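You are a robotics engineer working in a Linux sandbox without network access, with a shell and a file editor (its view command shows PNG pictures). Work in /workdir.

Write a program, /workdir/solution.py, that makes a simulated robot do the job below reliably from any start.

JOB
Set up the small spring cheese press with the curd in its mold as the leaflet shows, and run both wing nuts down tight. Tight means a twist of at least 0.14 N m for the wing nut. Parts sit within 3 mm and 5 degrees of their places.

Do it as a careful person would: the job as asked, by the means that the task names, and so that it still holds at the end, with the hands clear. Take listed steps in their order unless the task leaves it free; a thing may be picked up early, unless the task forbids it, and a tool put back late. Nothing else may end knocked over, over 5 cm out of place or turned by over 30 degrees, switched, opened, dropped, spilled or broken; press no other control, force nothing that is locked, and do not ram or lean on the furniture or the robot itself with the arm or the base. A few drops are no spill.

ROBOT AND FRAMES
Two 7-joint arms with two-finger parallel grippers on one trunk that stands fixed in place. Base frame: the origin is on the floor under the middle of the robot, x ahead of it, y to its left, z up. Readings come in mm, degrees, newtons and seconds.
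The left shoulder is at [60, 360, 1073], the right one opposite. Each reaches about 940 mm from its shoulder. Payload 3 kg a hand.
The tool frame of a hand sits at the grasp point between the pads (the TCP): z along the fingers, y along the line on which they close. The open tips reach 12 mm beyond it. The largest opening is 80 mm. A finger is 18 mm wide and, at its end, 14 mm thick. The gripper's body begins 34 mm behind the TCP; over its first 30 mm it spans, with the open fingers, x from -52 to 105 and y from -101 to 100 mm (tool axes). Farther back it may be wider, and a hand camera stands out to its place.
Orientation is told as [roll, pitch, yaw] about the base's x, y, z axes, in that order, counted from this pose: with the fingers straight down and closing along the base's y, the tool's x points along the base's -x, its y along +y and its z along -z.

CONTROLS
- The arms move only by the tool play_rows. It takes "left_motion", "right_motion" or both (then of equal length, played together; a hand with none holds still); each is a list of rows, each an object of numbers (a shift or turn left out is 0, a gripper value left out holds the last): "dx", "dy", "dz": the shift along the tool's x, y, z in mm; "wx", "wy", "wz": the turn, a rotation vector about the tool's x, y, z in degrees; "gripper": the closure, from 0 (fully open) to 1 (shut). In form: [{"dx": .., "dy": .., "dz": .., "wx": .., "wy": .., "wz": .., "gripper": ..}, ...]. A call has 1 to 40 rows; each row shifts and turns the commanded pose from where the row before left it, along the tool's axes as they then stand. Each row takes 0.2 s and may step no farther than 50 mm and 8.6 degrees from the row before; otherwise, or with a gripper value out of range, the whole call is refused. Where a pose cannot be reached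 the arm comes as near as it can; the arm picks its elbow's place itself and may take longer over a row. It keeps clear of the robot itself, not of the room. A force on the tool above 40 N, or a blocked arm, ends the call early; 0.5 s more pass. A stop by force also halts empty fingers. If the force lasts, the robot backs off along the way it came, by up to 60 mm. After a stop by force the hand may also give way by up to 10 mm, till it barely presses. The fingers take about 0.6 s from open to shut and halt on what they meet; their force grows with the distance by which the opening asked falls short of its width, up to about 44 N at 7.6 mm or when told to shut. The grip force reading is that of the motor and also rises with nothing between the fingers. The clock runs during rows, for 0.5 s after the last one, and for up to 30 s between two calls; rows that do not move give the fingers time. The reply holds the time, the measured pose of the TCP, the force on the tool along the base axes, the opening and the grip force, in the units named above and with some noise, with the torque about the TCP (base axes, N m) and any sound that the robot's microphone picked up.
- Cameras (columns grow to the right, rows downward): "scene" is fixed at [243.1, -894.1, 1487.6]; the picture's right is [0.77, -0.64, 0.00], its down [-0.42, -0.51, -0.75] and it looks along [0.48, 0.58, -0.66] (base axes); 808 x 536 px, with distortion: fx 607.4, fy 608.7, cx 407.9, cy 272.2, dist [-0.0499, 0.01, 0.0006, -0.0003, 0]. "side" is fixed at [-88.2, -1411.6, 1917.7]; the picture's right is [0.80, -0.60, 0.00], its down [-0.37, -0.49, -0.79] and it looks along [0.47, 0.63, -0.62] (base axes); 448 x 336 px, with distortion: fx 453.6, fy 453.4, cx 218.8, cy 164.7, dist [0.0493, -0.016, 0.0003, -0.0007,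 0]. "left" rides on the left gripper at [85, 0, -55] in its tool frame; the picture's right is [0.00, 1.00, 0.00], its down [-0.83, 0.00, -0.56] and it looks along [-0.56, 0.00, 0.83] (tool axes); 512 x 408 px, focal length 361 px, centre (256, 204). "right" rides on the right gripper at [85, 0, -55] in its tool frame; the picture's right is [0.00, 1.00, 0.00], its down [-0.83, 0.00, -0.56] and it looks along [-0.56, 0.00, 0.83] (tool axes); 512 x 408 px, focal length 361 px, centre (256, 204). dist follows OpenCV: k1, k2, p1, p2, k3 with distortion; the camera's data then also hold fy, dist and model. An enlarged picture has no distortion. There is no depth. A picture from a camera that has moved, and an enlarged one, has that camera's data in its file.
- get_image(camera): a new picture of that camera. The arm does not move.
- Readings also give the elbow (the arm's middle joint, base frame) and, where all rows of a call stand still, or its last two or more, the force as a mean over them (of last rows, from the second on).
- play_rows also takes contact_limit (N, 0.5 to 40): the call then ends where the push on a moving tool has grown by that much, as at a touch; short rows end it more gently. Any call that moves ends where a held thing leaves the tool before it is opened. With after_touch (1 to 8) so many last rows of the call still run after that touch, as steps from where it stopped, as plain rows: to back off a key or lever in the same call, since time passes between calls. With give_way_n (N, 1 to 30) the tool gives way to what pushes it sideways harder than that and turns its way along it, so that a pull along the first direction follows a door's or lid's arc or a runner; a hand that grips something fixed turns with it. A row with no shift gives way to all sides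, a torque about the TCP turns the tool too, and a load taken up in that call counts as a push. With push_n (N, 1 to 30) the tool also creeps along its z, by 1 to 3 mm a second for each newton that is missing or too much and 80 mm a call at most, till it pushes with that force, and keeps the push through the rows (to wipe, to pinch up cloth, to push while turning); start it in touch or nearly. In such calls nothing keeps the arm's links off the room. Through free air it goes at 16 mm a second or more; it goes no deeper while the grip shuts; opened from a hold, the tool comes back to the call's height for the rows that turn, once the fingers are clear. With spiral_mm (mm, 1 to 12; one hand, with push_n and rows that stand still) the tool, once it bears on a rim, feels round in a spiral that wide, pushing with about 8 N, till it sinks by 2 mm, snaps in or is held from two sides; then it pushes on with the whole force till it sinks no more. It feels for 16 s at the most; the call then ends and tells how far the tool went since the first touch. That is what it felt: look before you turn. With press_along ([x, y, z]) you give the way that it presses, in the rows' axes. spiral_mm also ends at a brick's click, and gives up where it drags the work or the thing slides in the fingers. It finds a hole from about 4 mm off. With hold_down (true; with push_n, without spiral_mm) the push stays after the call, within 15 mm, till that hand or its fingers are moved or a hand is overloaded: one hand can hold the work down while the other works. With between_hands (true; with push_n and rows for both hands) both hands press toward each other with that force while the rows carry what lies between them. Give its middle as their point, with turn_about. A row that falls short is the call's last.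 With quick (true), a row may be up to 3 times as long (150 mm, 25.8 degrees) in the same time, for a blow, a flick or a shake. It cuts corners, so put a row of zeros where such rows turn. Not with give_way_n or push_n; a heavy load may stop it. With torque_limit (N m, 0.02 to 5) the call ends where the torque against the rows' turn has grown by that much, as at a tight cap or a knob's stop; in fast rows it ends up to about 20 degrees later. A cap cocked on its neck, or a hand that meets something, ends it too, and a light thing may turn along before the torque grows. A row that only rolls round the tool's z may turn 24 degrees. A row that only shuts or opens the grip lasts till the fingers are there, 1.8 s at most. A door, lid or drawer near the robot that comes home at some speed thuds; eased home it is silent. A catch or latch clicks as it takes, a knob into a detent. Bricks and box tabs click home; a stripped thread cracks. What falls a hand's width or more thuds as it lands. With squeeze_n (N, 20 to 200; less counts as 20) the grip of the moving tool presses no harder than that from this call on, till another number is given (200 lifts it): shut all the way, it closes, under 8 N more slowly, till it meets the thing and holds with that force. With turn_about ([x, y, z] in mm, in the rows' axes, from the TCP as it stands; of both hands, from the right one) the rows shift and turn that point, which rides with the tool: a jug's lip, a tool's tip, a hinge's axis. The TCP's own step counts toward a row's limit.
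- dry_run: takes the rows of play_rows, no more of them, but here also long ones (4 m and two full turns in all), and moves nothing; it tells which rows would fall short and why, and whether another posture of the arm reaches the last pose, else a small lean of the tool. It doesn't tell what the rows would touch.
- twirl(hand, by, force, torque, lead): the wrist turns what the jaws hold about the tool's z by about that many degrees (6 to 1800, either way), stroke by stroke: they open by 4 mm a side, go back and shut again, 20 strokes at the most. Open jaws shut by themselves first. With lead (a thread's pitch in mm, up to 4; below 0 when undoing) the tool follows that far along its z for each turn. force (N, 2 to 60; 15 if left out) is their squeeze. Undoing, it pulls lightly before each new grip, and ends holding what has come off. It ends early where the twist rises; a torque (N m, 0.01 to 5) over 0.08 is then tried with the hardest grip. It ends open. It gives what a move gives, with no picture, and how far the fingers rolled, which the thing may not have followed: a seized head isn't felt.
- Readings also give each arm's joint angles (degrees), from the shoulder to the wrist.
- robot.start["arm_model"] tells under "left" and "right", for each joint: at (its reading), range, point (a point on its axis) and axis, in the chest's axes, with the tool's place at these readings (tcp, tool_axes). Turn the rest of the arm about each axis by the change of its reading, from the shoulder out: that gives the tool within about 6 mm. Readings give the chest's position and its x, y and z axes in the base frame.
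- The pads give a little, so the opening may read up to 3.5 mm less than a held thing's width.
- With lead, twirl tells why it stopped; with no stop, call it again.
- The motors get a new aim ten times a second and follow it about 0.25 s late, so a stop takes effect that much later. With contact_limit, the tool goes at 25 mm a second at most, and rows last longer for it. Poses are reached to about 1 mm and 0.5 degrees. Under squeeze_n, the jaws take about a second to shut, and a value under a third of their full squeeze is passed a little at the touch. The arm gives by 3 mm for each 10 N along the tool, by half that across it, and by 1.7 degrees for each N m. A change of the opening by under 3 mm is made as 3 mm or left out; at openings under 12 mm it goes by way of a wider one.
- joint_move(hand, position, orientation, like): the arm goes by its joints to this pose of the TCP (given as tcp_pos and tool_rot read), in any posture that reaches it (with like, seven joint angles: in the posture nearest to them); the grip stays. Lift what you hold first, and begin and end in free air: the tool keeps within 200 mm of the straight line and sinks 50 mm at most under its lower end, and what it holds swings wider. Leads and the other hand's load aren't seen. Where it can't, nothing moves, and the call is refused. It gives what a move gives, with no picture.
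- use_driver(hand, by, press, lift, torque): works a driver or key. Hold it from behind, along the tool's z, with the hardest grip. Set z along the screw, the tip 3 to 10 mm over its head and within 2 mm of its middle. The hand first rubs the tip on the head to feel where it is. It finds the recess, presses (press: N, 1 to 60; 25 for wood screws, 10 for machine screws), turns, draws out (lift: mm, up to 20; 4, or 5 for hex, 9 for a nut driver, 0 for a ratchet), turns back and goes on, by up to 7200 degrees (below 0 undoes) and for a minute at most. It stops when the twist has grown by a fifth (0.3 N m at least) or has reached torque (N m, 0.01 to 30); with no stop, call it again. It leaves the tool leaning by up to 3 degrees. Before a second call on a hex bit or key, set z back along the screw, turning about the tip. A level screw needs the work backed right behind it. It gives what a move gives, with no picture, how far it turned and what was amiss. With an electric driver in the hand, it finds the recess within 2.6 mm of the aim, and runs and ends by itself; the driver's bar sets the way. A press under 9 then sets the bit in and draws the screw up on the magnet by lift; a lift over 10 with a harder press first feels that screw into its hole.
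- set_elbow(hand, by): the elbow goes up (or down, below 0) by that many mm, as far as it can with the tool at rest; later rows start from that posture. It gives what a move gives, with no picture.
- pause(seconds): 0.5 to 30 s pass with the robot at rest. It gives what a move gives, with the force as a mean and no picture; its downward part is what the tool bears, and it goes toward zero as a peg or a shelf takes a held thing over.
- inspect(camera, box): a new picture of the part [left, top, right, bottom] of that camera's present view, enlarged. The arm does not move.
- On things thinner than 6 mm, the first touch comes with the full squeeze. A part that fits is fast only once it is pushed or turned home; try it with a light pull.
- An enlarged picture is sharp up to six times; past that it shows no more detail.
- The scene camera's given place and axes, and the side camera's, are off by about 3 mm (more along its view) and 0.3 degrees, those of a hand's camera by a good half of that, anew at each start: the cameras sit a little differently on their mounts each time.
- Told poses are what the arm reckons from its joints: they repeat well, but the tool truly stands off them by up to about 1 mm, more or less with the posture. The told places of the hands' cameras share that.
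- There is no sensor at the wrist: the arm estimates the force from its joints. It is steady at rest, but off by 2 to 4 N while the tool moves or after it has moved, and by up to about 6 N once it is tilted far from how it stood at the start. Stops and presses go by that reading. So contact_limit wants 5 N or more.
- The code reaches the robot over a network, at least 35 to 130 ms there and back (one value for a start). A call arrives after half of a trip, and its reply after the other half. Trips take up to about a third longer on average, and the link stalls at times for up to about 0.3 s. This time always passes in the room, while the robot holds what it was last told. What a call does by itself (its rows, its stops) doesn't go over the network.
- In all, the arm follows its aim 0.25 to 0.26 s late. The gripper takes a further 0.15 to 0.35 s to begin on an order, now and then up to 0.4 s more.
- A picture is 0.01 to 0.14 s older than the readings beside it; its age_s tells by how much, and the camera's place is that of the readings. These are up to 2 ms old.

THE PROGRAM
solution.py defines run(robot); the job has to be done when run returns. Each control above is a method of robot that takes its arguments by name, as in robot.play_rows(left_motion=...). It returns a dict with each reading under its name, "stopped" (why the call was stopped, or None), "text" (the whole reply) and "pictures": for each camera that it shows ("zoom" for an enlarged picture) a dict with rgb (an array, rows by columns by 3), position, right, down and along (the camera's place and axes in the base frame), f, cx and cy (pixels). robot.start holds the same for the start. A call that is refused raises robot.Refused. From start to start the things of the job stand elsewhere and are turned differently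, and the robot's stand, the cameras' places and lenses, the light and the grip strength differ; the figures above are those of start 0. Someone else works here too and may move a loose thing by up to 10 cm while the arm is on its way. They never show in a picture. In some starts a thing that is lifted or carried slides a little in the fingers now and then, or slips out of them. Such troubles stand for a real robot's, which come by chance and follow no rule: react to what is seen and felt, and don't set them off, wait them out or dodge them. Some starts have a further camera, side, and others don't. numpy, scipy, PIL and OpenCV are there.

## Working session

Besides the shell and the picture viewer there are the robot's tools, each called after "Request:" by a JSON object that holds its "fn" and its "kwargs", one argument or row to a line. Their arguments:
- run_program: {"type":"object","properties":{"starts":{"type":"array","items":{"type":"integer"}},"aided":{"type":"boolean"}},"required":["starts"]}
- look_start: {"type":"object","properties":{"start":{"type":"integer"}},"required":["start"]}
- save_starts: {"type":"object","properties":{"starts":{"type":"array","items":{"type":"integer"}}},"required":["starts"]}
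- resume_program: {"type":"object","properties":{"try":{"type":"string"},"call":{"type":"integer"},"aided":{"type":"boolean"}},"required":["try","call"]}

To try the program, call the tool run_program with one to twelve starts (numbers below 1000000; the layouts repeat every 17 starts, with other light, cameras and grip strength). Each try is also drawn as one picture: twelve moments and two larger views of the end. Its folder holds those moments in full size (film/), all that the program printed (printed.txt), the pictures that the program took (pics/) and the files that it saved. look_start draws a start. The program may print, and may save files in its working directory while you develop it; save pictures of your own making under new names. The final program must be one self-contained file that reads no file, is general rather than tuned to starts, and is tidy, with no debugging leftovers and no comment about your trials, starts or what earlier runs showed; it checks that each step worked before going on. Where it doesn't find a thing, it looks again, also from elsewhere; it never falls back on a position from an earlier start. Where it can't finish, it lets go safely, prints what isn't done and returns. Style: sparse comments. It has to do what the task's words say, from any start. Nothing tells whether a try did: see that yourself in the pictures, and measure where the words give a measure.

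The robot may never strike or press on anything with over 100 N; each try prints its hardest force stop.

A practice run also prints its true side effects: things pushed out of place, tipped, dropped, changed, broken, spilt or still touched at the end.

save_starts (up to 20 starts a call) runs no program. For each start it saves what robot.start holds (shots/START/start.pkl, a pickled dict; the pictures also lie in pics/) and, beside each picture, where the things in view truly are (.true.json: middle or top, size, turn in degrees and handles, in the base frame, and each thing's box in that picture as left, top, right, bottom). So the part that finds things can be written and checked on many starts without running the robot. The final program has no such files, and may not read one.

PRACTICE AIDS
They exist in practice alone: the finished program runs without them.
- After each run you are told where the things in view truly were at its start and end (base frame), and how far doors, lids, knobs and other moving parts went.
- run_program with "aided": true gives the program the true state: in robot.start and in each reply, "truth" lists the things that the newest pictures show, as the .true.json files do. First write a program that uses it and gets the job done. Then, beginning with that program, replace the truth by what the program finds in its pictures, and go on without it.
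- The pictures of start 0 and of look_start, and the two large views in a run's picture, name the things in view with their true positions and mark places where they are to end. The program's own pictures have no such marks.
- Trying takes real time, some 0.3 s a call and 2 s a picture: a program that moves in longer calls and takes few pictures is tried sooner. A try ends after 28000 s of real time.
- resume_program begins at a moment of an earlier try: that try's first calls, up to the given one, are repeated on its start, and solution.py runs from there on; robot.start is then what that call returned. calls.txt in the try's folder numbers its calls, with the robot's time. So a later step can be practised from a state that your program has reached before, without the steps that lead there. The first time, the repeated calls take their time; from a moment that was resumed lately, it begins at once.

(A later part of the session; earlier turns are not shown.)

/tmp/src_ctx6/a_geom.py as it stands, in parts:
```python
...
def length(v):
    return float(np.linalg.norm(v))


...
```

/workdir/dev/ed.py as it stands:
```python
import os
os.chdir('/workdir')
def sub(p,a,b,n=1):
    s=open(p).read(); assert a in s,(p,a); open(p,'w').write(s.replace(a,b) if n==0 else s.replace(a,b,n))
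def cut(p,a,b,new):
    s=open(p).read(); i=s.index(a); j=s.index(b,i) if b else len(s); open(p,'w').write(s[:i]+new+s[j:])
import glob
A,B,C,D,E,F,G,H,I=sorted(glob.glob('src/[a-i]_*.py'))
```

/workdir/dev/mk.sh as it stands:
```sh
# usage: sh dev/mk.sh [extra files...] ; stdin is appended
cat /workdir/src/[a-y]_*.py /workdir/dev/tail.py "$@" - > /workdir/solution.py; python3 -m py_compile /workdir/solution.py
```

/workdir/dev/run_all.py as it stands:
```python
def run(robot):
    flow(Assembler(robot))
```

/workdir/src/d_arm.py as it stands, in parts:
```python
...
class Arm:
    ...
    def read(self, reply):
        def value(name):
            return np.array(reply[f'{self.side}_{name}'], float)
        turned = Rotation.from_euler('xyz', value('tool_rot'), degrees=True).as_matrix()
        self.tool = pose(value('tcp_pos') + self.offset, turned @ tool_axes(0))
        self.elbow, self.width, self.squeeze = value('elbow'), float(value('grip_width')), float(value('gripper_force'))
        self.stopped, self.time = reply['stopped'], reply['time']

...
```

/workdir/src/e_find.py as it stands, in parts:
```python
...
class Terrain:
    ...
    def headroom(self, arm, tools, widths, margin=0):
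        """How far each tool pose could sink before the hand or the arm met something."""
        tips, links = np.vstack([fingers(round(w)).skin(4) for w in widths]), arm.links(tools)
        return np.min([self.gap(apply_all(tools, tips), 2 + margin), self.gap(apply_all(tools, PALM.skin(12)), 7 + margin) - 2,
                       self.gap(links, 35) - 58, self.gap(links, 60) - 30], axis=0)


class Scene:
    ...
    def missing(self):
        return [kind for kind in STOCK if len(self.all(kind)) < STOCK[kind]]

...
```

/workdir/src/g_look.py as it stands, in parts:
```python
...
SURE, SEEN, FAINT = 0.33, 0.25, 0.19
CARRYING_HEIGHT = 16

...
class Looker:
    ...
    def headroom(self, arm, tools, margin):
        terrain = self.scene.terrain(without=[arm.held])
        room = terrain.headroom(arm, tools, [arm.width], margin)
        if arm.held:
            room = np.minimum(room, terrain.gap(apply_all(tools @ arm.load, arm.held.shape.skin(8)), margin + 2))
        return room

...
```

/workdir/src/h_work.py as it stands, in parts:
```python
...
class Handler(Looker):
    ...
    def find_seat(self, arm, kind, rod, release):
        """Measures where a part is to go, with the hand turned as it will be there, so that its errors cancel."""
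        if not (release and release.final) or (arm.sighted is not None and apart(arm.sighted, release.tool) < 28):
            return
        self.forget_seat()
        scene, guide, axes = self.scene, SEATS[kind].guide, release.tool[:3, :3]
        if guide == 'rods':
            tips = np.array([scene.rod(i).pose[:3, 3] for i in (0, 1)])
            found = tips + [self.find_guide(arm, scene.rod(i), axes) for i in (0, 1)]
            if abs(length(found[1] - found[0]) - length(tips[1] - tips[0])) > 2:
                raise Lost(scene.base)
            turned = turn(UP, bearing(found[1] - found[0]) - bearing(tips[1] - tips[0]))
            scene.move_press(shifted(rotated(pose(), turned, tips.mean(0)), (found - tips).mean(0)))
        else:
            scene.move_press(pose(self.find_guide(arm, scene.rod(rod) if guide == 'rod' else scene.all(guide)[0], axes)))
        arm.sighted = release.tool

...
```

```bash
cd /workdir; cat src/f_plan.py
```

```text
# ---------------------------------------------------------------- planning

ALL_ROUND = tuple(range(0, 360, 15))

# The holds of each thing, best first: the turns at which the jaws may close, the point pinched, the width there, its depth on the pads.
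HOLDS = {'base': [(ALL_ROUND, (0, 0, ROD_TOP - 13), 8, 3)],
         'dish': [(ALL_ROUND, (0, y, z), 2, 7) for z in (17, 20) for y in (-47, 47)],
         'mold': [(ALL_ROUND, (0, 0, z), 58.5, 3) for z in (48, 32)],
         'curd': [(ALL_ROUND, (0, 0, z), 49.5, 6) for z in (27, 21, 34)],
         'follower': [(ALL_ROUND, (0, 0, 26), 16, 6), (ALL_ROUND, (0, 0, 7), 50.7, 6)],
         'pusher': [(ALL_ROUND, (0, 0, z), 47, 3) for z in (20, 15)],
         'bar': [((0, 180), (x, 0, 7.5), 32, 5.5) for x in (0, -15, 15)],
         'cup': [(ALL_ROUND, (0, 0, 6), 25, 7)],
         'spring': [(ALL_ROUND, (0, 0, z), 16.6, 5) for z in (20, 14)],
         'washer': [(ALL_ROUND, (0, 0, 1.25), 25, 8.5)],
         'nut': [((90, 270), (0, 0, z), 38.5, 5) for z in (12, 9)] + [((0, 25, -25, 180, 155, 205), (0, 0, 7), 16.8, 7)]}
# Things that lie may also be taken by their ends: the middle between these, the width there and the depth on the pads.
ENDS = {'mold': (30, 60, 0), 'curd': (21, 42, 0), 'pusher': (15, 30, 0), 'cup': (5.5, 11, 4), 'spring': (14, 28, 5), 'nut': (7.2, 14.4, 5)}
SHOVE, TRAIL = 45, 160

# With flat set, the thing is so low that the fingertips have to feel for the floor.
Grasp = collections.namedtuple('Grasp', 'cost arm tool load width opening flat')
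Release = collections.namedtuple('Release', 'cost tool fall final')
# Poses where a thing is to go, their costs, how far it may be let fall there, and from what height it comes down.
Goal = collections.namedtuple('Goal', 'poses costs fall rise')


def spun(T, angles):
    return T @ np.array([pose(R=turn(UP, a)) for a in angles])


def plumb_strain(arm, points):
    return arm.strain(shifted(spun(pose(R=tool_axes(0)), (0, 120, 240)), points[..., None, :])).min(-1)


@functools.lru_cache(None)
def ways_to_hold(kind):
    """Tool poses in the frame of a thing, with the widths held and their costs."""
    axis = pose([*RODS[0], 0]) if kind == 'base' else pose()
    holds = [(spun(axis, spins) @ pose(pinch), width, depth, 0.3 * rank ** (1 + (kind == 'nut')))
             for rank, (spins, pinch, width, depth) in enumerate(HOLDS[kind])]
    if kind in ENDS:
        middle, width, depth = ENDS[kind]
        holds.append((np.array([pose(middle * UP, turn([1, 0, 0], a)) for a in (-90, 90)]), width, depth, 1.5))
    skin, ways = SHAPES[kind].skin(3), []
    for (frames, width, depth, cost), pitch in itertools.product(holds, range(-180, 180, 4)):
        tools = frames @ pose(R=tool_axes(0, pitch)) @ pose([0, 0, -depth])
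        points = apply(inverse(tools[0]), skin)
        if PALM.distance(points).min() > 3 and fingers(round(width + 14)).distance(points).min() > 1:
            ways.append((tools, width, cost))
    return ways


def squared_up(thing):
    """A thing's pose, turned about its own axis so that level jaws are among the ways to hold it."""
    T, axis = thing.pose, thing.pose[:3, 2]
    if 10 < lean(T) < 170 and (thing.shape.round or 50 < lean(T) < 130):
        level = unit(np.cross(UP, axis))
        level *= 1 if level @ T[:3, 0] > 0 else -1
        if thing.shape.round or between(level, T[:3, 0]) < 30:
            return pose(T[:3, 3], np.c_[level, np.cross(axis, level), axis])
    return T


class Planner:
    """Chooses how to take a thing and where to let it go; doubt shuffles the choices after a failure."""

    def __init__(self, scene, arms, thing, goal, doubt=0.0):
        self.scene, self.arms, self.thing, self.goal, self.doubt = scene, arms, thing, goal, doubt
        self.terrain = scene.terrain(without=[thing])
        self.ends = [T[:3, 3] for T in (goal.poses[:1] if goal else [t.pose for t in scene.reserved[-1:]])]
        self.random = np.random.default_rng(int(100 * doubt))

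    def jitter(self, costs):
        return costs + self.doubt * self.random.random(np.shape(costs))

    def purchase(self, load, width):
        """How far inside their rims the pads catch the thing."""
        x, y, z = apply(load, self.thing.shape.skin(2)).T
        inside = np.minimum(TIP - z, 9 - np.abs(x))
        return min(inside[np.abs(side * y - width / 2) < 4].max(initial=0) for side in (-1, 1))

    def grasps(self, arm, reverse=False):
        flip = pose(self.thing.shape.height * UP, turn([1, 0, 0], 180)) if reverse else pose()
        frame, found = squared_up(self.thing) @ flip, []
        way = min(length(arm.tool[:3, 3] - self.thing.middle) / 400, 1.2)
        for tools, width, cost in ways_to_hold(self.thing.kind):
            tools = frame @ tools
            tools = tools[(slant(tools) < 55) & (np.abs(tools[:, 2, 1]) < 0.4)]
            costs = cost + arm.strain(tools) + (slant(tools) / 45) ** 2 + (tools[:, 2, 1] / 0.25) ** 2 + apart(tools, arm.tool) / 150 + way
            costs += sum(4 * (tools[:, :3, 1] @ dent) ** 2 for dent in self.thing.dents)
            tools, costs = tools[np.isfinite(costs)], self.jitter(costs[np.isfinite(costs)])
            options = []
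            for spare in (14, 7) if len(tools) else ():
                widths = [width, min(width + spare, FULLY_OPEN)]
                lift = np.maximum(-self.terrain.headroom(arm, tools, widths), 0)
                cramped = self.terrain.headroom(arm, tools, widths, 3) + lift < -0.3
                total = np.where(lift < 4.5, costs + 0.06 * lift ** 2 + cramped + (spare < 10), np.inf)
                i = total.argmin()
                tool = raised(tools[i], lift[i])
                load = inverse(tool) @ self.thing.pose @ flip
                purchase = self.purchase(load, width)
                low = apply(tool, fingers(round(width)).corners)[:, 2].min() < lowest(self.thing.kind, self.thing.pose) + 2
                if np.isfinite(total[i]) and purchase > 1.8:
                    cost = total[i] + 0.6 * max(5 - purchase, 0) ** 2
                    options.append(Grasp(cost, arm, tool, load, *widths, low and lift[i] > 0 and purchase < 4.5))
            found += sorted(options, key=lambda g: g.cost)[:1]
        return found

    def release(self, grasp, goal, final):
        """The best of a goal's poses for a thing that is held so."""
        arm, width, tools = grasp.arm, grasp.width, goal.poses @ inverse(grasp.load)
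        costs = goal.costs + np.maximum(arm.strain(tools), arm.strain(raised(tools, goal.rise))) + (slant(tools) / 40) ** 2
        if final:
            costs += apart(tools, grasp.tool) / 400 if arm.sighted is None else np.minimum(apart(tools, arm.sighted) / 40, 1.2)
        if final and self.thing.kind == 'nut':
            turned = shifted(pose(R=turn(UP, 180)) @ shifted(tools, -self.ends[0]), self.ends[0])
            costs = costs + arm.strain(turned) + np.abs(arm.posture(tools)[2] - 100) / 30 + np.where(slant(tools) > 10, np.inf, slant(tools) / 6)
        costs = np.where(slant(tools) < 66, self.jitter(costs), np.inf)
        order = np.argsort(costs)[:np.isfinite(costs).sum()]
        best = Release(np.inf, None, 0, final)
        for chunk in np.array_split(order[:1500], 1 + min(len(order), 1500) // 100):
            if not len(chunk) or costs[chunk[0]] > best.cost:
                break
            widths = [width, min(width + 8, FULLY_OPEN)]
            fall = np.maximum(0.8 - self.terrain.headroom(arm, tools[chunk], widths), 0)
            cramped = self.terrain.headroom(arm, tools[chunk], widths, 3) + fall < 0
            total = np.where(fall <= goal.fall, costs[chunk] + fall / goal.fall + 0.5 * cramped, np.inf)
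            i = total.argmin()
            if total[i] < best.cost:
                best = Release(total[i], tools[chunk[i]], fall[i], final)
        return best

    def spots(self):
        """Flat, free places on the table and the boards, with their costs."""
        terrain, size = self.scene.terrain([self.thing], self.scene.reserved), self.thing.shape.radius
        rows, columns = self.scene.top.shape
        points = np.stack(np.meshgrid(np.arange(0, columns, 12), np.arange(0, rows, 12), [0.0]), -1).reshape(-1, 3)
        points[:, :2] += self.scene.origin
        points[:, 2] = terrain.height(points)
        lowest = terrain.height(points[:, None] + ring(min(size + 8, 40), 0, count=12)[0]).min(1)
        room, inland = (int(size + 14), 55) if size < 45 else (int(size + 5), 0.8 * size)
        good = (self.scene.inland(points) > inland) & (terrain.height(points, room) < lowest + 1.5)
        points = points[good & (points[:, 2] < self.scene.table + BOARD + 2)]
        costs = (sum(np.linalg.norm(points - p, axis=1) for p in [self.thing.middle] + self.ends) / 400
                 + 3 * np.maximum(1 - self.scene.inland(points) / 110, 0)
                 + (terrain.height(points, 70) > points[:, 2] + 20) + (terrain.height(points, 110) > points[:, 2] + 90))
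        costs += np.min([self.onward(points, yaw, 0) for yaw in (0, 180)], axis=0).clip(0, 3)
        order = np.argsort(self.jitter(costs))[:120]
        return points[order], costs[order]

    def onward(self, points, yaw, tilt, terrain=None, last=True):
        """The cost of gripping again at these points; the last grip must be made by an arm that reaches the goal."""
        tools = shifted(pose(R=tool_axes(yaw, tilt)), points + 20 * UP)
        width = min(2 * self.thing.shape.radius + 10, 64)
        costs = []
        for arm in self.arms:
            onward = sum(plumb_strain(arm, end) for end in self.ends) if last else 0
            blocked = terrain.headroom(arm, tools, [width]) < 0 if terrain else False
            costs.append(np.where(blocked, np.inf, arm.strain(tools) + onward))
        return np.min(costs, axis=0)

    @functools.lru_cache(2)
    def next_grips(self, rest):
        """For each turn and spot, the cost of the next grip on a thing left upright or lying."""
        terrain, free = self.scene.terrain([self.thing], self.scene.reserved), self.thing.shape.round and not rest
        if rest:
            ways = [(0, 46, 0), (180, -30, 0)] if self.thing.shape.round else [(180, -16, 0)]
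        else:
            ways = [(0, 0, 0), (0, 28, 1.5) if free else (180, 0, 0)]
        costs = np.min([[self.onward(self.spots[0], yaw + flip, tilt, terrain, not rest) + toll for yaw in ALL_ROUND]
                        for flip, tilt, toll in ways], axis=0)
        return np.broadcast_to(np.sort(costs, axis=0)[1], costs.shape) if free else costs

    def rests(self, load, rest):
        """Poses for setting a held thing down, upright or lying, to take it afresh."""
        shape = self.thing.shape
        turned = {tilt: pose(R=tool_axes(0, tilt)) @ load for tilt in range(-32, 52, 4)}
        misses = {tilt: np.hypot(lean(T) - rest, 0 if shape.round else 0.4 * (between(T[:3, 0], UP) - 90)) for tilt, T in turned.items()}
        allowed = 25 if rest else STEADY[self.thing.kind]
        tilts = sorted((t for t in misses if misses[t] < allowed), key=lambda t: (misses[t] / 12) ** 2 + (t / 45) ** 2)[:4]
        poses, costs = [np.zeros((0, 4, 4))], [np.zeros(0)]
        for tilt, yaw in itertools.product(tilts, ALL_ROUND):
            R = tool_axes(yaw, tilt) @ load[:3, :3]
            origin = np.r_[-(R @ shape.middle)[:2], 0.3 - (shape.corners @ R.T)[:, 2].min()]
            poses.append(shifted(pose(origin, R), self.spots[0]))
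            next_yaw = bearing(R[:, 2]) if rest else yaw
            costs.append(self.spots[1] + self.next_grips(rest)[round(next_yaw / 15) % 24] + 1.5 * (misses[tilt] / allowed) ** 2)
        return Goal(np.concatenate(poses), np.concatenate(costs), 6.0 if rest else 2.0 + self.doubt, 50)

    def stages(self):
        """Straight to the goal, else stood up on the way, else laid down the better way round."""
        if self.goal:
            yield 0, lambda load: self.goal
        if self.thing.kind != 'base':
            yield 5, lambda load: self.rests(load, 0)
        if self.thing.kind in ENDS and lean(self.thing.pose) > 45:
            yield 11, lambda load: self.rests(load, 90)

    def onward_from(self, grasps):
        best = np.inf, None, None
        for (toll, goal), grasp in itertools.product(self.stages(), grasps):
            if toll + grasp.cost < best[0]:
                release = self.release(grasp, goal(grasp.load), toll == 0)
                if toll + grasp.cost + release.cost < best[0]:
                    best = toll + grasp.cost + release.cost, grasp, release
        return best[1:]

    def plan(self):
        ends = (False, True) if self.thing.kind in REVERSIBLE and lean(self.thing.pose) > 45 else (False,)
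        return self.onward_from(sorted((g for arm in self.arms for end in ends for g in self.grasps(arm, end)), key=lambda g: g.cost))

    def let_go(self, arm):
        return self.onward_from([Grasp(0, arm, arm.tool, arm.load, arm.width, 0, False)])[1]

    def obstacle(self):
        """A loose part that stands where the hand would have to be, with a stand-in for the room that the hand needs."""
        others = [t for t in self.scene.things if t.kind in SEATS and not t.placed and t is not self.thing]
        self.terrain = self.scene.terrain(others + [self.thing])
        near = {t: self.scene.terrain(self.scene.things, [t]) for t in others if length(t.middle - self.thing.middle) < 250}
        best = np.inf, None
        for grasp in (g for arm in self.arms for g in self.grasps(arm)):
            touched = [t for t, terrain in near.items() if terrain.headroom(grasp.arm, grasp.tool[None], [grasp.opening], 3)[0] < -1]
            cost = grasp.cost + sum(1 + t.shape.radius / 30 for t in touched)
            if touched and cost < best[0]:
                room = pose(np.r_[apply(grasp.tool, [0, 0, -50])[:2], self.scene.table], turn(UP, bearing(grasp.tool[:3, 1])))
                best = cost, (max(touched, key=lambda t: t.middle[2]), Thing('base', room))
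        return best[1]

    def shove(self):
        """The arm and the ends of a level push with shut fingers that brings the thing into the open."""
        middle, skin = self.thing.middle, apply(self.thing.pose, self.thing.shape.skin(2))
        skin[:, 2] = np.maximum(skin[:, 2], self.terrain.height(skin[skin[:, 2].argmin()]))
        best = np.inf, None
        for way in ALL_ROUND:
            along, across = ((skin - middle) @ heading(way + a) for a in (0, 90))
            end = middle + SHOVE * heading(way)
            if self.scene.inland(end) < 30 or min(self.terrain.gap(skin + d * heading(way), 0) for d in range(10, SHOVE + 10, 5)) < -3:
                continue
            crowded = np.mean([self.terrain.height(end, int(self.thing.shape.radius) + m) > skin[:, 2].min() + 5 for m in range(0, 30, 5)])
            crowded += max(1 - self.scene.inland(end) / 70, 0)
            line = middle + np.outer(np.linspace(along.min() - 14, along[np.abs(across) < 14].min() - 9 + SHOVE, 12), heading(way))
            for arm, flip, tilt in itertools.product(self.arms, (0, 180), (0, 20)):
                tools = shifted(pose(R=tool_axes(way + flip, tilt)), line)
                tools = raised(tools, 1.5 - self.terrain.headroom(arm, tools, [0]).min())
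                bite = skin[np.abs(across) < 10, 2].max() - tools[0, 2, 3] + TIP
                cost = self.jitter(arm.strain(tools).max() + 4 * crowded + 6 / bite + tilt / 20) if bite > 1.5 else np.inf
                if cost < best[0]:
                    best = cost, (arm, tools[0], tools[-1], end)
        return best[1]


def in_the_way(scene, arms, path):
    """The small things that the base would run into, or that would lie too close to the finished press to be taken."""
    press = [path[-1]] + [Thing(kind, raised(path[-1].pose, foot)) for kind, foot in (('dish', RECESS), ('mold', SLAB), ('bar', 104))]
    for thing in scene.things:
        gaps = [base.distance(apply(thing.pose, thing.shape.corners)).min() for base in path]
        if thing.shape.radius < 30 and min(gaps) < 150:
            planner = Planner(scene, arms, thing, None)
            planner.terrain = scene.terrain([scene.base, thing], press)
            cramped = gaps[-1] < 150 and (min((g.cost for arm in arms for g in planner.grasps(arm)), default=9) > 4.5
                                          or (thing.kind == 'nut' and lean(thing.pose) > 20))
            if min(gaps) < 20 or cramped:
                yield thing


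def site_costs(scene, arms, poses):
    """How hard it is for the arms to work from straight above on the base in each pose."""
    points = apply_all(poses, np.array([(*RODS[0], ROD_TOP), (*RODS[1], ROD_TOP), (0, 0, 60)]))
    strains = np.array([plumb_strain(arm, points) for arm in arms])
    beyond = np.linalg.norm(points[None, ..., :2] - np.array([arm.shoulder[:2] for arm in arms])[:, None, None], axis=-1) / 100
    strains = np.where(np.isfinite(strains), strains, beyond)
    return 2 * strains.sum(-1).min(0) + np.minimum(strains[..., :2].min(-1), 2).sum(0) + np.minimum(strains[..., 2], 1).sum(0)


def best_haul(scene, arms, doubt):
    """The poses through which to draw the base by its first rod, like a cart, if that brings it to a better place."""
    base, small = scene.base, [t for t in scene.things if t.shape.radius < 30]
    here = site_costs(scene, arms, base.pose[None])[0]
    if here < 2.5:
        return None
    terrain, cluttered = scene.terrain([base] + small), scene.terrain([base])
    xs, ys = (np.arange(0, n, 10) + o for n, o in zip(scene.top.shape[::-1], scene.origin))
    targets = np.stack(np.meshgrid(xs, ys, [scene.table]), -1).reshape(-1, 3)
    outline, share, paths = base.shape.solids[0].skin(20), np.linspace(0, 1, 9), []
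    for start in spun(base.pose, (0, 180)):
        rod, front = apply(start, [*RODS[0], 0]), bearing(-start[:3, 0])
        for way in targets[scene.inland(targets) > 50] - rod:
            off = np.radians(wrap(bearing(way) - front))
            if abs(off) < 1.7 and 15 < length(way) < 400:
                yaws = off - 2 * np.arctan(np.tan(off / 2) * np.exp(-length(way) * share / TRAIL))
                moves = np.tile(pose(rod), (len(share), 1, 1))
                moves[:, :3, :3] = Rotation.from_rotvec(np.outer(yaws, UP)).as_matrix()
                paths.append(shifted(moves @ pose(-rod) @ start, np.outer(share, way)))
    paths = np.array(paths).reshape(-1, len(share), 4, 4)
    swept, sites = apply_all(paths[:, 1:], outline), site_costs(scene, arms, paths[:, -1])
    useful = (sites < here - 1) & (terrain.height(swept, 3).max((1, 2)) < scene.table + 3) & (scene.inland(swept[:, -1]).min(1) > 22)
    paths, swept = paths[useful], swept[useful]
    costs = (sites[useful] + np.linalg.norm((paths[:, -1] - paths[:, 0])[:, :3, 3], axis=1) / 400
             + sum((terrain.height(swept[:, 2:], margin).max(2) > scene.table + 3).mean(1) for margin in (10, 20, 35))
             + 1.5 * (cluttered.height(swept, 25) > terrain.height(swept, 25) + 1).any((1, 2))
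             + np.maximum(1 - scene.inland(swept[:, -1]).min(1) / 50, 0) + doubt * np.random.default_rng(0).random(len(paths)))
    return paths[costs.argmin()] if len(paths) else None
```

```bash
cd /workdir; cat dev/tail.py; sed -n 150,200p runs/035_start57/log.txt | cut -c1-220; cat runs/035_start57/printed.txt | tail -20 | cut -c1-250
```

```text
# ---- development harness
import time,pickle,os,traceback
np.set_printoptions(precision=2,suppress=True,linewidth=200)
LOG=open('log.txt','w'); T0=time.time(); NOW=[0]; LAST=[None]; COUNT=[0]
def log(*a): print('%5.0f'%NOW[0],*a,file=LOG,flush=True)
def ps(T): return '%s y%.0f l%.1f'%(np.round(T[:3,3],1),bearing(T[:3,0]),lean(T))
def ts(T): return '%s y%.0f s%.1f'%(np.round(T[:3,3],1),wrap(twist(T)),slant(T))
def say(a,tag=''):
    r=a.reply; g=lambda k:r[a.side+'_'+k]
    extra=[l[:260] for l in r['text'].split('\n') if not l.startswith(('time','left','right','chest','truth'))]
    log('   ',tag,a.side[0],ts(a.tool),'err',np.round(a.tool[:3,3]-a.aim[:3,3],1),'F',g('wrist_force'),'M',g('moment')[2],'w',g('grip_width'),g('gripper_force'),'q',[int(v) for v in g('joint angles')],extra or '')
def packv(v):
    cov=[(next((k for k,s in SHAPES.items() if s is sh),None) or float(2*np.abs(sh.corners[:,1]).min()),T,m) for sh,T,m in v.covers]
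    return dict(png=cv2.imencode('.png',v.rgb)[1],camera=v.camera,f=v.f,centre=v.centre,covers=cov)
def dump(tag,**k):
    COUNT[0]+=1; os.makedirs('d',exist_ok=True)
    k['views']=[packv(v) for v in k['views']]
    pickle.dump(k,open('d/%03d_%s.pkl'%(COUNT[0],tag.replace(' ','')),'wb')); return COUNT[0]
def hook(cls,name):
    def deco(f):
        old=getattr(cls,name) if not isinstance(cls,dict) else cls[name]
        new=lambda *a,**k:f(old,*a,**k)
        if isinstance(cls,dict): cls[name]=new
        else: setattr(cls,name,new)
    return deco
@hook(Arm,'read')
def _(old,a,reply):
    old(a,reply); a.reply=reply; a.force=np.array(reply[a.side+'_wrist_force']); NOW[0]=reply['time']
    if reply['stopped'] or 'strokes' in reply: say(a,'STOP')
    for l in reply['text'].split('\n'):
        if 'sound' in l or 'heard' in l: log('SOUND',l[:150])
@hook(Arm,'raise_elbow')
def _(old,a):
    t=NOW[0]; q=a.reply[a.side+'_joint angles']; old(a)
    if NOW[0]!=t: log('    elbow raised from',[int(v) for v in q],'to',[int(v) for v in a.reply[a.side+'_joint angles']])
@hook(Arm,'calibrate')
def _(old,a,views):
    s=old(a,views); log('calibrated',a.side,a.mount,'%.2f'%s,'offset',a.offset); return s
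@hook(Arm,'reaches')
def _(old,a,goals):
    ok=old(a,goals)
    if not ok: log('    no reach',a.side,[ts(g) for g in goals])
    return ok
@hook(globals(),'identify')
def _(old,kind,starts,views,coarsest=3.0,**k):
    LAST[0]=T,s=old(kind,starts,views,coarsest,**k)
    if coarsest<3: log('  seatfit #%d'%dump('seat_'+kind,kind=kind,before=starts[0],pose=T,score=s,views=views),kind,'%.2f'%s,ps(T))
    return LAST[0]
@hook(Looker,'recognise')
def _(old,w,thing,views,*a,**k):
    before=thing.pose
    try: return old(w,thing,views,*a,**k)
    finally:
        T,s=LAST[0]; n=dump('rec_'+thing.kind,kind=thing.kind,before=before,pose=T,score=s,views=views,things=[(t.kind,t.pose) for t in w.scene.things],table=w.scene.table)
        log('  recognise #%d'%n,thing.kind,'%.2f'%s,ps(T),'mid',np.round(apply(T,thing.shape.middle),1),'moved',np.round(apply(T,thing.shape.middle)-apply(before,thing.shape.middle),1))
@hook(Looker,'look_round')
def _(old,w):
    old(w); log('table %.1f'%w.scene.table,'real %.0f'%(time.time()-T0))
    for t in w.scene.things: log('  have',t.kind,np.round(t.middle),'l%.0f y%.0f'%(lean(t.pose),bearing(t.pose[:3,0])))
    return True
@hook(Looker,'search')
def _(old,w,kind,near=None):
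    log('SEARCH',kind,near); return old(w,kind,near)
BF=[None]
@hook(globals(),'best_fit')
def _(old,*a,**k):
    BF[0]=old(*a,**k); return BF[0]
@hook(Handler,'feel')
def _(old,w,arm):
    before=arm.load; BF[0]=None
    try: return old(w,arm)
    finally:
      if BF[0]:
        fit=BF[0]; new=arm.load; mid=fit.shape.middle
        n=dump('feel_'+arm.held.kind,kind=arm.held.kind,before=arm.tool@before,pose=arm.tool@np.diag([1,arm.squash,1,1])@new,tool=arm.tool,score=fit.score,views=fit.views)
        log('  feel #%d'%n,arm.held.kind,'%.2f'%fit.score,'shift',apply(new,mid)-apply(before,mid),'turn',rotvec(new[:3,:3]@before[:3,:3].T).round(1),'w',arm.width,arm.squeeze)
@hook(Handler,'find_guide')
def _(old,w,arm,guide,axes):
    BF[0]=None
    try: return old(w,arm,guide,axes)
    finally:
        if BF[0]:
            fit=BF[0]; n=dump('guide_'+guide.kind,kind=guide.kind,before=guide.pose,pose=fit.pose,score=fit.score,views=fit.views)
            log('  guide #%d'%n,guide.kind,'%.2f'%fit.score,ps(fit.pose),'moved',(fit.pose-guide.pose)[:3,3],'HELD' if arm.held else '')
@hook(Handler,'close_on')
def _(old,w,thing,grasp):
    r=old(w,thing,grasp)
    if thing.kind=='curd': log('  CURD',r,grasp.arm.width,grasp.arm.squeeze)
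    return r
@hook(Handler,'confirm')
def _(old,w,thing,views):
    b=thing.middle; old(w,thing,views); dump('conf_'+thing.kind,kind=thing.kind,before=thing.pose,pose=thing.pose,score=0,views=views); log('  confirm moved',thing.middle-b)
@hook(Planner,'onward_from')
def _(old,p,grasps):
    t=time.time(); g,r=old(p,grasps)
    log('  plan',p.thing.kind,'n%d'%len(grasps),'none' if not g else '%s grasp %.1f %s open %.0f -> %s %.1f %s fall %.1f lean %.0f'%(g.arm.side,g.cost,ts(g.tool),g.opening,'final' if r.final else 'stage',r.cost,ts(r.tool),r.fall,lean(r.tool@g.load)),'%.1fs'%(time.time()-t))
    return g,r
@hook(Arm,'grip')
def _(old,a,width,**k):
    r=old(a,width,**k)
    if width<79: say(a,'grip %.1f'%width)
    return r
@hook(Arm,'lower')
def _(old,a,level,*b,**k):
    r=old(a,level,*b,**k); log('    lowered',r,'%.1f over the level'%(a.tool[2,3]-level),'F',a.force); return r
@hook(Handler,'recover')
def _(old,w,trouble,search):
    log('TROUBLE',trouble); return old(w,trouble,search)
@hook(Assembler,'check_seat')
def _(old,w,thing,rod,arm=None):
    try: return old(w,thing,rod,arm)
    finally: log('  seated',thing.placed,thing.kind,(thing.pose-w.seat(thing.kind,rod))[:3,3],'lean %.1f'%lean(thing.pose))
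def checkpoint(w,name):
    w.arms[0].read(w.arms[0].robot.pause(seconds=0.5))
    sc=dict(w.scene.__dict__,reserved=[],things=[{k:v for k,v in t.__dict__.items() if k!='shape'} for t in w.scene.things])
    arms=[{k:v for k,v in a.__dict__.items() if k not in('robot','held')}|{'held':w.scene.things.index(a.held) if a.held else None} for a in w.arms]
    pickle.dump((sc,arms),open('cp_%s.pkl'%name,'wb')); log('CHECKPOINT',name,'time',NOW[0],'real %.0f'%(time.time()-T0))
def restore(robot,path):
    sc,arms=pickle.load(open(path,'rb'))
    w=Assembler.__new__(Assembler); w.scene=Scene.__new__(Scene); w.scene.__dict__=sc
    things=[]
    for d in sc['things']:
        t=Thing(d['kind'],d['pose']); t.__dict__.update(d); things.append(t)
    w.scene.things=things; w.arms=[]
    for d in arms:
        a=Arm.__new__(Arm); a.__dict__=d; a.robot=robot; a.held=None if d['held'] is None else things[d['held']]; w.arms.append(a)
    return w
@hook(Planner,'shove')
def _(old,p):
    t=time.time(); r=old(p); log('  SHOVE',p.thing.kind,r and (r[0].side,ts(r[1]),ts(r[2])),'%.1fs'%(time.time()-t)); return r
@hook(globals(),'best_haul')
def _(old,scene,arms,doubt):
    t=time.time(); p=old(scene,arms,doubt); log('  haul from cost %.1f'%site_costs(scene,arms,scene.base.pose[None])[0],p is not None and (ps(p[0]),ps(p[-1]),'%.1f'%site_costs(scene,arms,p[-1:])[0]),'%.1fs'%(time.time()-t)); return p

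STEPS=[('look',lambda w:w.look_round()),('base',lambda w:w.bring_base())]+[(k,lambda w,k=k:w.install(k)) for k in ('dish','mold','curd','follower','pusher','bar')]
STEPS+=[(k+str(r),lambda w,k=k,r=r:w.install(k,r)) for k in ('cup','spring','washer','nut') for r in (0,1)]+[('tight%d'%r,lambda w,r=r:w.tighten(r)) for r in (0,1)]
def flow(w,after=None,upto=None):
    names=[n for n,_ in STEPS]
    try:
        for n,f in STEPS[names.index(after)+1 if after else 0:names.index(upto)+1 if upto else None]:
            log('==',n); f(w); checkpoint(w,n)
    except Exception: log(traceback.format_exc()); print(traceback.format_exc()[-300:])
    w.withdraw(); import resource; print('real %.0f sim %.0f cpu %.0f rss %d'%(time.time()-T0,NOW[0],time.process_time(),resource.getrusage(0).ru_maxrss//1024))
@hook(Assembler,'follow_press')
def _(old,w):
    g=old(w); log('  PRESS turned %.1f'%g); return g
Handler.deadline=3000
@hook(Arm,'play')
def _(old,a,rows,**k):
    T=a.tool; r=old(a,rows,**k)
    if 'push_n' in k or 'torque_limit' in k or list(rows[0])==['wz']: log('    TURN %.0f sank %.1f'%((twist(T)-twist(a.tool)+90)%360-90,T[2,3]-a.tool[2,3]),'M',a.reply[a.side+'_moment'][2],'F',a.force,'w',a.width,a.reply[a.side+'_gripper_force'],a.stopped and a.stopped[:90])
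    return r
@hook(Arm,'follow')
def _(old,a,poses,**k):
    r=old(a,poses,**k)
    if r and not k and (length(a.tool[:3,3]-a.aim[:3,3])>4 or apart(a.tool,a.aim)>3): say(a,'SHORT %.1f deg'%apart(a.tool,a.aim))
    return r
@hook(Arm,'play')
def _(old,a,rows,**k):
    T=a.tool; r=old(a,rows,**k)
    if 'spiral_mm' in k: say(a,'SPIRAL %s'%np.round((a.tool-T)[:3,3],1))
    return r
  591   guide #36 rod 0.67 [ 775.3 -186.   905.6] y-13 l0.1 moved [-0.44 -1.64  2.61] 
  591   plan dish n120 right grasp 0.9 [726.1 -43.8 779.5] y0 s0.3 open 16 -> final 0.6 [ 703.7 -215.5  786. ] y2 s0.0 fall 0.0 lean 0 0.0s
  597   recognise #37 dish 0.69 [724.4   2.2 757.7] y-45 l0.3 mid [724.4   2.2 768.7] moved [-1.6 -1.   2.2]
  597   plan dish n120 right grasp 0.5 [737.1 -43.  781.9] y15 s3.8 open 16 -> final 0.2 [ 692.  -214.4  786. ] y-13 s4.0 fall 0.0 lean 0 0.0s
  600   confirm moved [-0.42  0.06  0.8 ]
  602     grip 16.0 r [737.7 -43.  824.7] y15 s4.0 err [ 0.6  0.1 -0.3] F [-1.0, 0.5, -0.5] M 0.02 w 16.7 0.0 q [12, 58, 18, 66, -17, 62, 17] 
  608     lowered True -0.4 over the level F [ 0.3  0.5 -0.9]
  609     grip 0.0 r [737.  -42.5 782.4] y15 s4.0 err [ 1.2 -0.   0.3] F [0.5, 0.6, -0.7] M 0.03 w 3.7 42.2 q [12, 62, 19, 64, -19, 59, 18] 
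  610     STOP r [736.7 -42.4 807.7] y15 s4.0 err [0.9 0.1 0.6] F [-0.1, 0.0, -0.2] M -0.02 w 0.0 28.7 q [12, 60, 19, 66, -19, 60, 18] ['stopped in row 4 (right hand): the held thing left the tool; the commanded pose is 
  610 TROUBLE stopped in row 4 (right hand): the held thing left the tool; the commanded pose is now the measured one
  615     grip 12.7 r [736.7 -42.3 807.7] y15 s4.0 err [0.  0.1 0. ] F [0.0, -0.1, -0.1] M -0.01 w 12.9 0.0 q [12, 60, 19, 66, -19, 61, 18] 
  617 SEARCH dish [723.6    2.82 754.44]
  648     elbow raised from [3, 46, 29, 69, -58, 66, -88] to [9, 44, 19, 69, -51, 63, -90]
  648   plan dish n120 right grasp 1.6 [680.   11.1 780. ] y75 s4.5 open 16 -> final 0.3 [ 714. -123.  786.] y-13 s4.0 fall 0.0 lean 0 0.0s
  657   guide #39 rod 0.65 [ 629.1 -151.1  904.9] y-13 l0.2 moved [-0.44 -0.02 -0.6 ] 
  661   guide #40 rod 0.67 [ 774.9 -185.5  906. ] y-13 l0.2 moved [-0.51  0.54  0.48] 
  661   plan dish n120 right grasp 1.1 [725.2 -48.6 780.8] y-0 s0.6 open 16 -> final 0.4 [ 691.2 -214.   785.9] y-13 s0.0 fall 0.0 lean 0 0.0s
  667   recognise #41 dish 0.69 [725.6  -1.6 758. ] y-0 l0.1 mid [725.5  -1.6 769. ] moved [0.2 0.1 1.7]
  667   plan dish n120 right grasp 0.7 [712.9 -46.9 781.9] y-15 s4.1 open 16 -> final 0.5 [ 690.7 -213.9  785.9] y-13 s4.0 fall 0.0 lean 0 0.0s
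  670   confirm moved [-0.24  0.14  0.26]
  672     grip 16.0 r [711.4 -48.  824.9] y-15 s4.0 err [-1.4 -1.2 -0.1] F [0.3, 0.2, -0.2] M -0.09 w 16.3 0.0 q [18, 47, 9, 85, -13, 44, 48] 
  676     lowered True -0.1 over the level F [0.6 1.9 0.4]
  678     grip 0.0 r [712.5 -46.6 782.1] y-15 s4.2 err [-1.2 -1.1 -0.4] F [0.2, 1.7, 0.5] M -0.09 w 2.0 41.8 q [19, 52, 8, 84, -14, 41, 49] 
  679   feel #43 dish 0.63 shift [-0.13 -0.36  0.6 ] turn [-0.1 -0.2  0. ] w 2.0 42.2
  679   plan dish n1 right grasp 0.0 [712.2 -46.9 807.1] y-15 s4.2 open 0 -> final 0.4 [ 690.6 -213.5  786.4] y-13 s3.8 fall 0.0 lean 0 0.0s
  679   plan dish n1 right grasp 0.0 [712.2 -46.9 807.1] y-15 s4.2 open 0 -> final 0.4 [ 690.6 -213.5  786.4] y-13 s3.8 fall 0.0 lean 0 0.0s
  685   feel #44 dish 0.65 shift [-0.25 -0.19  0.15] turn [-0.1 -0.3  0. ] w 2.0 42.2
  690     lowered True 0.2 over the level F [ 0.4  0.4 -0.6]
  692     grip 11.0 r [ 690.6 -213.8  786.9] y-13 s3.6 err [-0.4 -1.5 -0.4] F [0.1, 0.3, 0.8] M -0.06 w 11.2 0.2 q [4, 40, 8, 106, -13, 31, 35] 
  699   seatfit #45 dish 0.72 [ 702.2 -169.6  762.2] y2 l0.2
  699   seated True dish [ 0.16 -1.33  0.24] lean 0.2
  701 Traceback (most recent call last):
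  File "solution.py", line 2200, in flow
    log('==',n); f(w); checkpoint(w,n)
                       ~~~~~~~~~~^^^^^
  File "solution.py", line 2176, in checkpoint
    pickle.dump((sc,arms),open('cp_%s.pkl'%name,'wb')); log('CHECKPOINT',name,'time',NOW[0],'real %.0f'%(time.time()-T0))
    ~~~~~~~~~~~^^^^^^^^^^^^^^^^^^^^^^^^^^^^^^^^^^^^^^^
_pickle.PicklingError: Can't pickle <class '<run_path>.Thing'>: import of module '<run_path>' failed

trying again: the jaws did not close on the nut as they should
trying again: stopped in row 3 (right hand): the held thing left the tool; the commanded pose is now the measured one
trying again: the base is not where it was
trying again: the base is not where it was
trying again: stopped in row 4 (right hand): the held thing left the tool; the commanded pose is now the measured one
e 2176, in checkpoint
    pickle.dump((sc,arms),open('cp_%s.pkl'%name,'wb')); log('CHECKPOINT',name,'time',NOW[0],'real %.0f'%(time.time()-T0))
    ~~~~~~~~~~~^^^^^^^^^^^^^^^^^^^^^^^^^^^^^^^^^^^^^^^
_pickle.PicklingError: Can't pickle <class '<run_path>.Thing'>: import of module '<run_path>' failed

real 769 sim 705 cpu 97 rss 378
```

```bash
cd /workdir; ls runs/035_start57/film; cat src/e_find.py | sed -n 150,302p
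```

```text
00_0s.png
01_32s.png
02_77s.png
03_112s.png
04_141s.png
05_180s.png
06_225s.png
07_284s.png
08_351s.png
09_473s.png
10_583s.png
11_705s.png
    like = np.mean([np.clip(likeness(kind, sample(v.tones, v.project(cells)[None])[0]) / 0.3 - 0.4, 0, 1) for v in views], axis=0)
    for _ in range(4):
        weight = like ** 2 * np.exp(-((cells - point) ** 2).sum(1) / (0.8 * reach) ** 2) + 1e-6
        point = weight @ cells / weight.sum()
    return point


def resting_poses(kind, point, floors, yaw=0.0):
    """The ways in which a thing may rest with its middle over a point."""
    shape = SHAPES[kind]
    for tilt, floor in itertools.product(LEANS.get(kind, [0]), floors):
        if kind not in LEANS or (shape.round and tilt % 180 == 0):
            yaws = [yaw]
        else:
            yaws = range(0, 360 if tilt % 180 else 180, 30 if tilt > 45 or not shape.round else 60)
        for R in (turn(UP, y) @ turn([1, 0, 0], tilt) for y in yaws):
            position = np.r_[point[:2], 0] - R @ shape.middle
            position[2] = floor - (shape.corners @ R.T)[:, 2].min() if tilt else floor
            yield pose(position, R)


def lowest(kind, T):
    return apply(T, SHAPES[kind].corners)[:, 2].min()


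def identify(kind, starts, views, coarsest=3.0, floor=-np.inf, shaded=False):
    """The best pose of a thing from several guesses, and how well the pictures bear it out."""
    def overlap(fit):
        return 1.0 if shaded else colour_overlap(kind, fit.pose, views)

    def merit(fit):
        sunk = max(floor - 1.5 - lowest(kind, fit.pose), 0)
        return max(fit.gain, 0.01) * overlap(fit) * (1.15 if lean(fit.pose) < 45 else 1) / (1 + sunk)
    pixel = min(v.depth(starts[0][:3, 3]) / v.f for v in views)
    scales = [s for s in (3.0, 2.0, 1.2, 0.7, 0.4, 0.25) if 0.6 * pixel < s <= coarsest]
    height = 0.02 if kind == 'base' else 1.2 if np.isfinite(floor) else 3
    loose = np.multiply((8, 8, height, 0.001, 0.001, 12) if kind in PLATFORMS else (8, 8, height, 8, 8, 12), coarsest / 3)
    starts = [raised(T, max(floor - lowest(kind, T), 0)) for T in starts]
    best = best_fit([Fit(SHAPES[kind], T, views, loose) for T in starts], scales, merit)
    return best.pose, best.score * overlap(best) ** 0.5


class Terrain:
    """The height of everything on the table, one cell to the mm."""

    def __init__(self, origin, ground, things):
        tops = np.zeros_like(ground)
        for corners in sorted((apply(t.pose, s.corners) for t in things for s in t.shape.solids), key=lambda c: c[:, 2].max()):
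            outline = cv2.convexHull(np.int32(16 * (corners[:, :2] - origin)))
            cv2.fillConvexPoly(tops, outline, float(corners[:, 2].max()), shift=4)
        self.origin, self.maps = origin, {0: np.maximum(tops, ground)}

    def height(self, points, margin=0):
        """The greatest height within a margin of each point."""
        if margin not in self.maps:
            square = round(0.41 * margin)
            grown = cv2.dilate(self.maps[0], np.ones((2 * square + 1,) * 2, np.uint8))
            self.maps[margin] = cv2.dilate(grown, cv2.getStructuringElement(cv2.MORPH_CROSS, (3, 3)), iterations=margin - square)
        return look_up(self.maps[margin], self.origin, points)

    def gap(self, points, margin):
        return (points[..., 2] - self.height(points, margin)).min(-1)

    def headroom(self, arm, tools, widths, margin=0):
        """How far each tool pose could sink before the hand or the arm met something."""
        tips, links = np.vstack([fingers(round(w)).skin(4) for w in widths]), arm.links(tools)
        return np.min([self.gap(apply_all(tools, tips), 2 + margin), self.gap(apply_all(tools, PALM.skin(12)), 7 + margin) - 2,
                       self.gap(links, 35) - 58, self.gap(links, 60) - 30], axis=0)


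class Scene:
    """What is known to stand on the table."""

    def __init__(self, mosaic):
        self.things, self.reserved = [], []
        self.table = float(mosaic.sharpest_level(range(650, 850, 3))) - BOARD
        self.origin, self.top = mosaic.origin, mosaic.table_top(self.table)
        # The leaflet and whatever else lies beyond the bare top count as a steep bank.
        behind = np.arange(self.top.shape[1]) > np.argwhere(self.top > 0)[:, 1].mean()
        self.bank = np.float32(np.minimum(2.5 * distance_inside(self.top == 0), 200) * behind)

    def inland(self, points):
        return look_up(self.top, self.origin, points)

    def on_table(self, T):
        return pose(np.r_[T[:2, 3], self.table], turn(UP, bearing(T[:3, 0])))

    def level(self):
        """Corrects the table's height by the things that have been seen from close by."""
        close = [t for t in self.things if t.kind in HARD_TO_SEE]
        gaps = [min(lowest(t.kind, t.pose) - self.floors(t.middle, 12), key=abs) for t in close]
        rise = np.clip(np.median(gaps + [0.5]), -3, 3)
        self.table += rise
        for thing in self.things:
            thing.pose = raised(thing.pose, 0 if thing in close else rise)

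    def all(self, kind):
        return [t for t in self.things if t.kind == kind]

    def loose(self, kind):
        return [t for t in self.all(kind) if not t.placed]

    def missing(self):
        return [kind for kind in STOCK if len(self.all(kind)) < STOCK[kind]]

    def placed(self, kind, rod):
        return next((t for t in self.all(kind) if t.placed and (rod is None or self.nearest_rod(t) == rod)), None)

    def nearest_rod(self, thing):
        return int(apply(inverse(self.base.pose), thing.middle)[0] > 0) if STOCK[thing.kind] == 2 else None

    @property
    def base(self):
        return self.all('base')[0]

    def rod(self, index):
        return Thing('rod', self.base.pose @ pose([*RODS[index], ROD_TOP]))

    def move_press(self, move):
        for thing in self.things:
            if thing.placed or thing is self.base:
                thing.pose = move @ thing.pose

    def terrain(self, without=(), also=()):
        return Terrain(self.origin, self.bank + np.float32(self.table), [t for t in self.things if t not in without] + list(also))

    def covers(self, point, without=()):
        return [(t.shape, t.pose, -0.8) for t in self.things
                if t not in without and length(t.middle - point) < t.shape.radius + 90]

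    def floors(self, point, spread):
        """The heights of what lies under and round a point."""
        column = np.r_[point[:2], self.table] + np.vstack([np.zeros((1, 3)), ring(spread, 0, count=8)[0]])
        heights = np.full(len(column), self.table)
        for thing in self.things:
            if thing.kind in PLATFORMS:
                top = thing.pose[2, 3] + RIMS[thing.kind][0]
                heights[thing.distance(column + (top - 6 - self.table) * UP) < 0] = top
        return heights

    def candidates(self, kind, mosaic, count):
        """Poses and scores of things of a kind that are not known yet, best first."""
        shape = SHAPES[kind]
        free = (spot for spot in mosaic.spots(kind, self.table)
                if self.inland(spot[0]) > 6 and not any(t.claims(kind, spot[0]) for t in self.things))
        found = []
        for point, yaw, floor, strength in itertools.islice(free, count):
            views = sorted((v for v in mosaic.views if v.sees(point)), key=lambda v: length((v.eye - point)[:2]))
            if views:
                floors = [floor] if floor else np.unique(self.floors(point, 0.6 * shape.radius))
                T, score = identify(kind, list(resting_poses(kind, point, floors, yaw)), views[:3 if shape.radius < 60 else 5])
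                found.append((score * strength, T, score))
        return [f[1:] for f in sorted(found, key=lambda f: -f[0])]
```

```bash
cd /workdir; python3 -c "
from PIL import Image
import glob
fs=sorted(glob.glob('runs/035_start57/film/*.png'))
im=[Image.open(f) for f in fs]; print(im[0].size)
W,H=im[0].size
sel=[0,4,5,6,7,8]
out=Image.new('RGB',(3*600,2*400))
for i,k in enumerate(sel): out.paste(im[k].resize((600,400)),((i%3)*600,(i//3)*400))
out.save('/tmp/a.png')"
```

```text
(640, 400)
```

View /tmp/a.png

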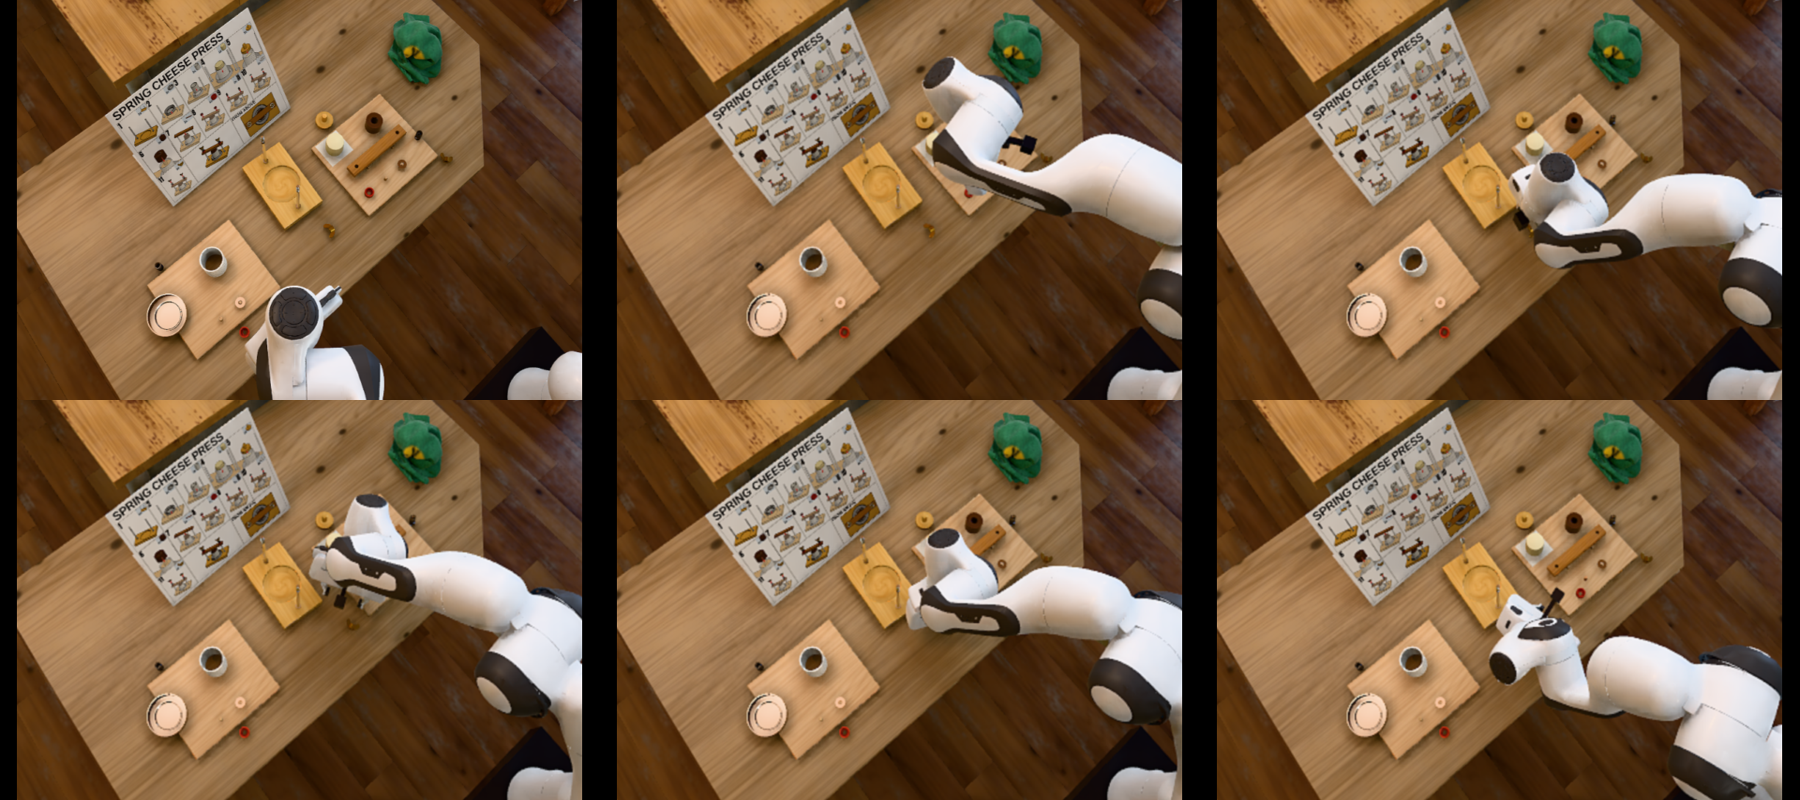

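```bash
cd /workdir; cat > /tmp/e.py <<'EOF'
exec(open('/workdir/dev/ed.py').read())
sub(G,"""        terrain = self.scene.terrain(without=[arm.held])
        room = terrain.headroom(arm, tools, [arm.width], margin)
""","""        \"\"\"How far the hand could sink; small things that have not been found may stand anywhere.\"\"\"
        terrain = self.scene.terrain(without=[arm.held])
        room = terrain.headroom(arm, tools, [arm.width], margin) - UNSEEN_HEIGHT * bool(self.scene.missing())
""")
sub(G,"CARRYING_HEIGHT = 16","CARRYING_HEIGHT, UNSEEN_HEIGHT = 16, 28")
sub(H,"length(tips[1] - tips[0])) > 2:","length(tips[1] - tips[0])) > 3.5:")
EOF
python3 /tmp/e.py; sh dev/mk.sh < dev/run_all.py
```

```text
(no output)
```

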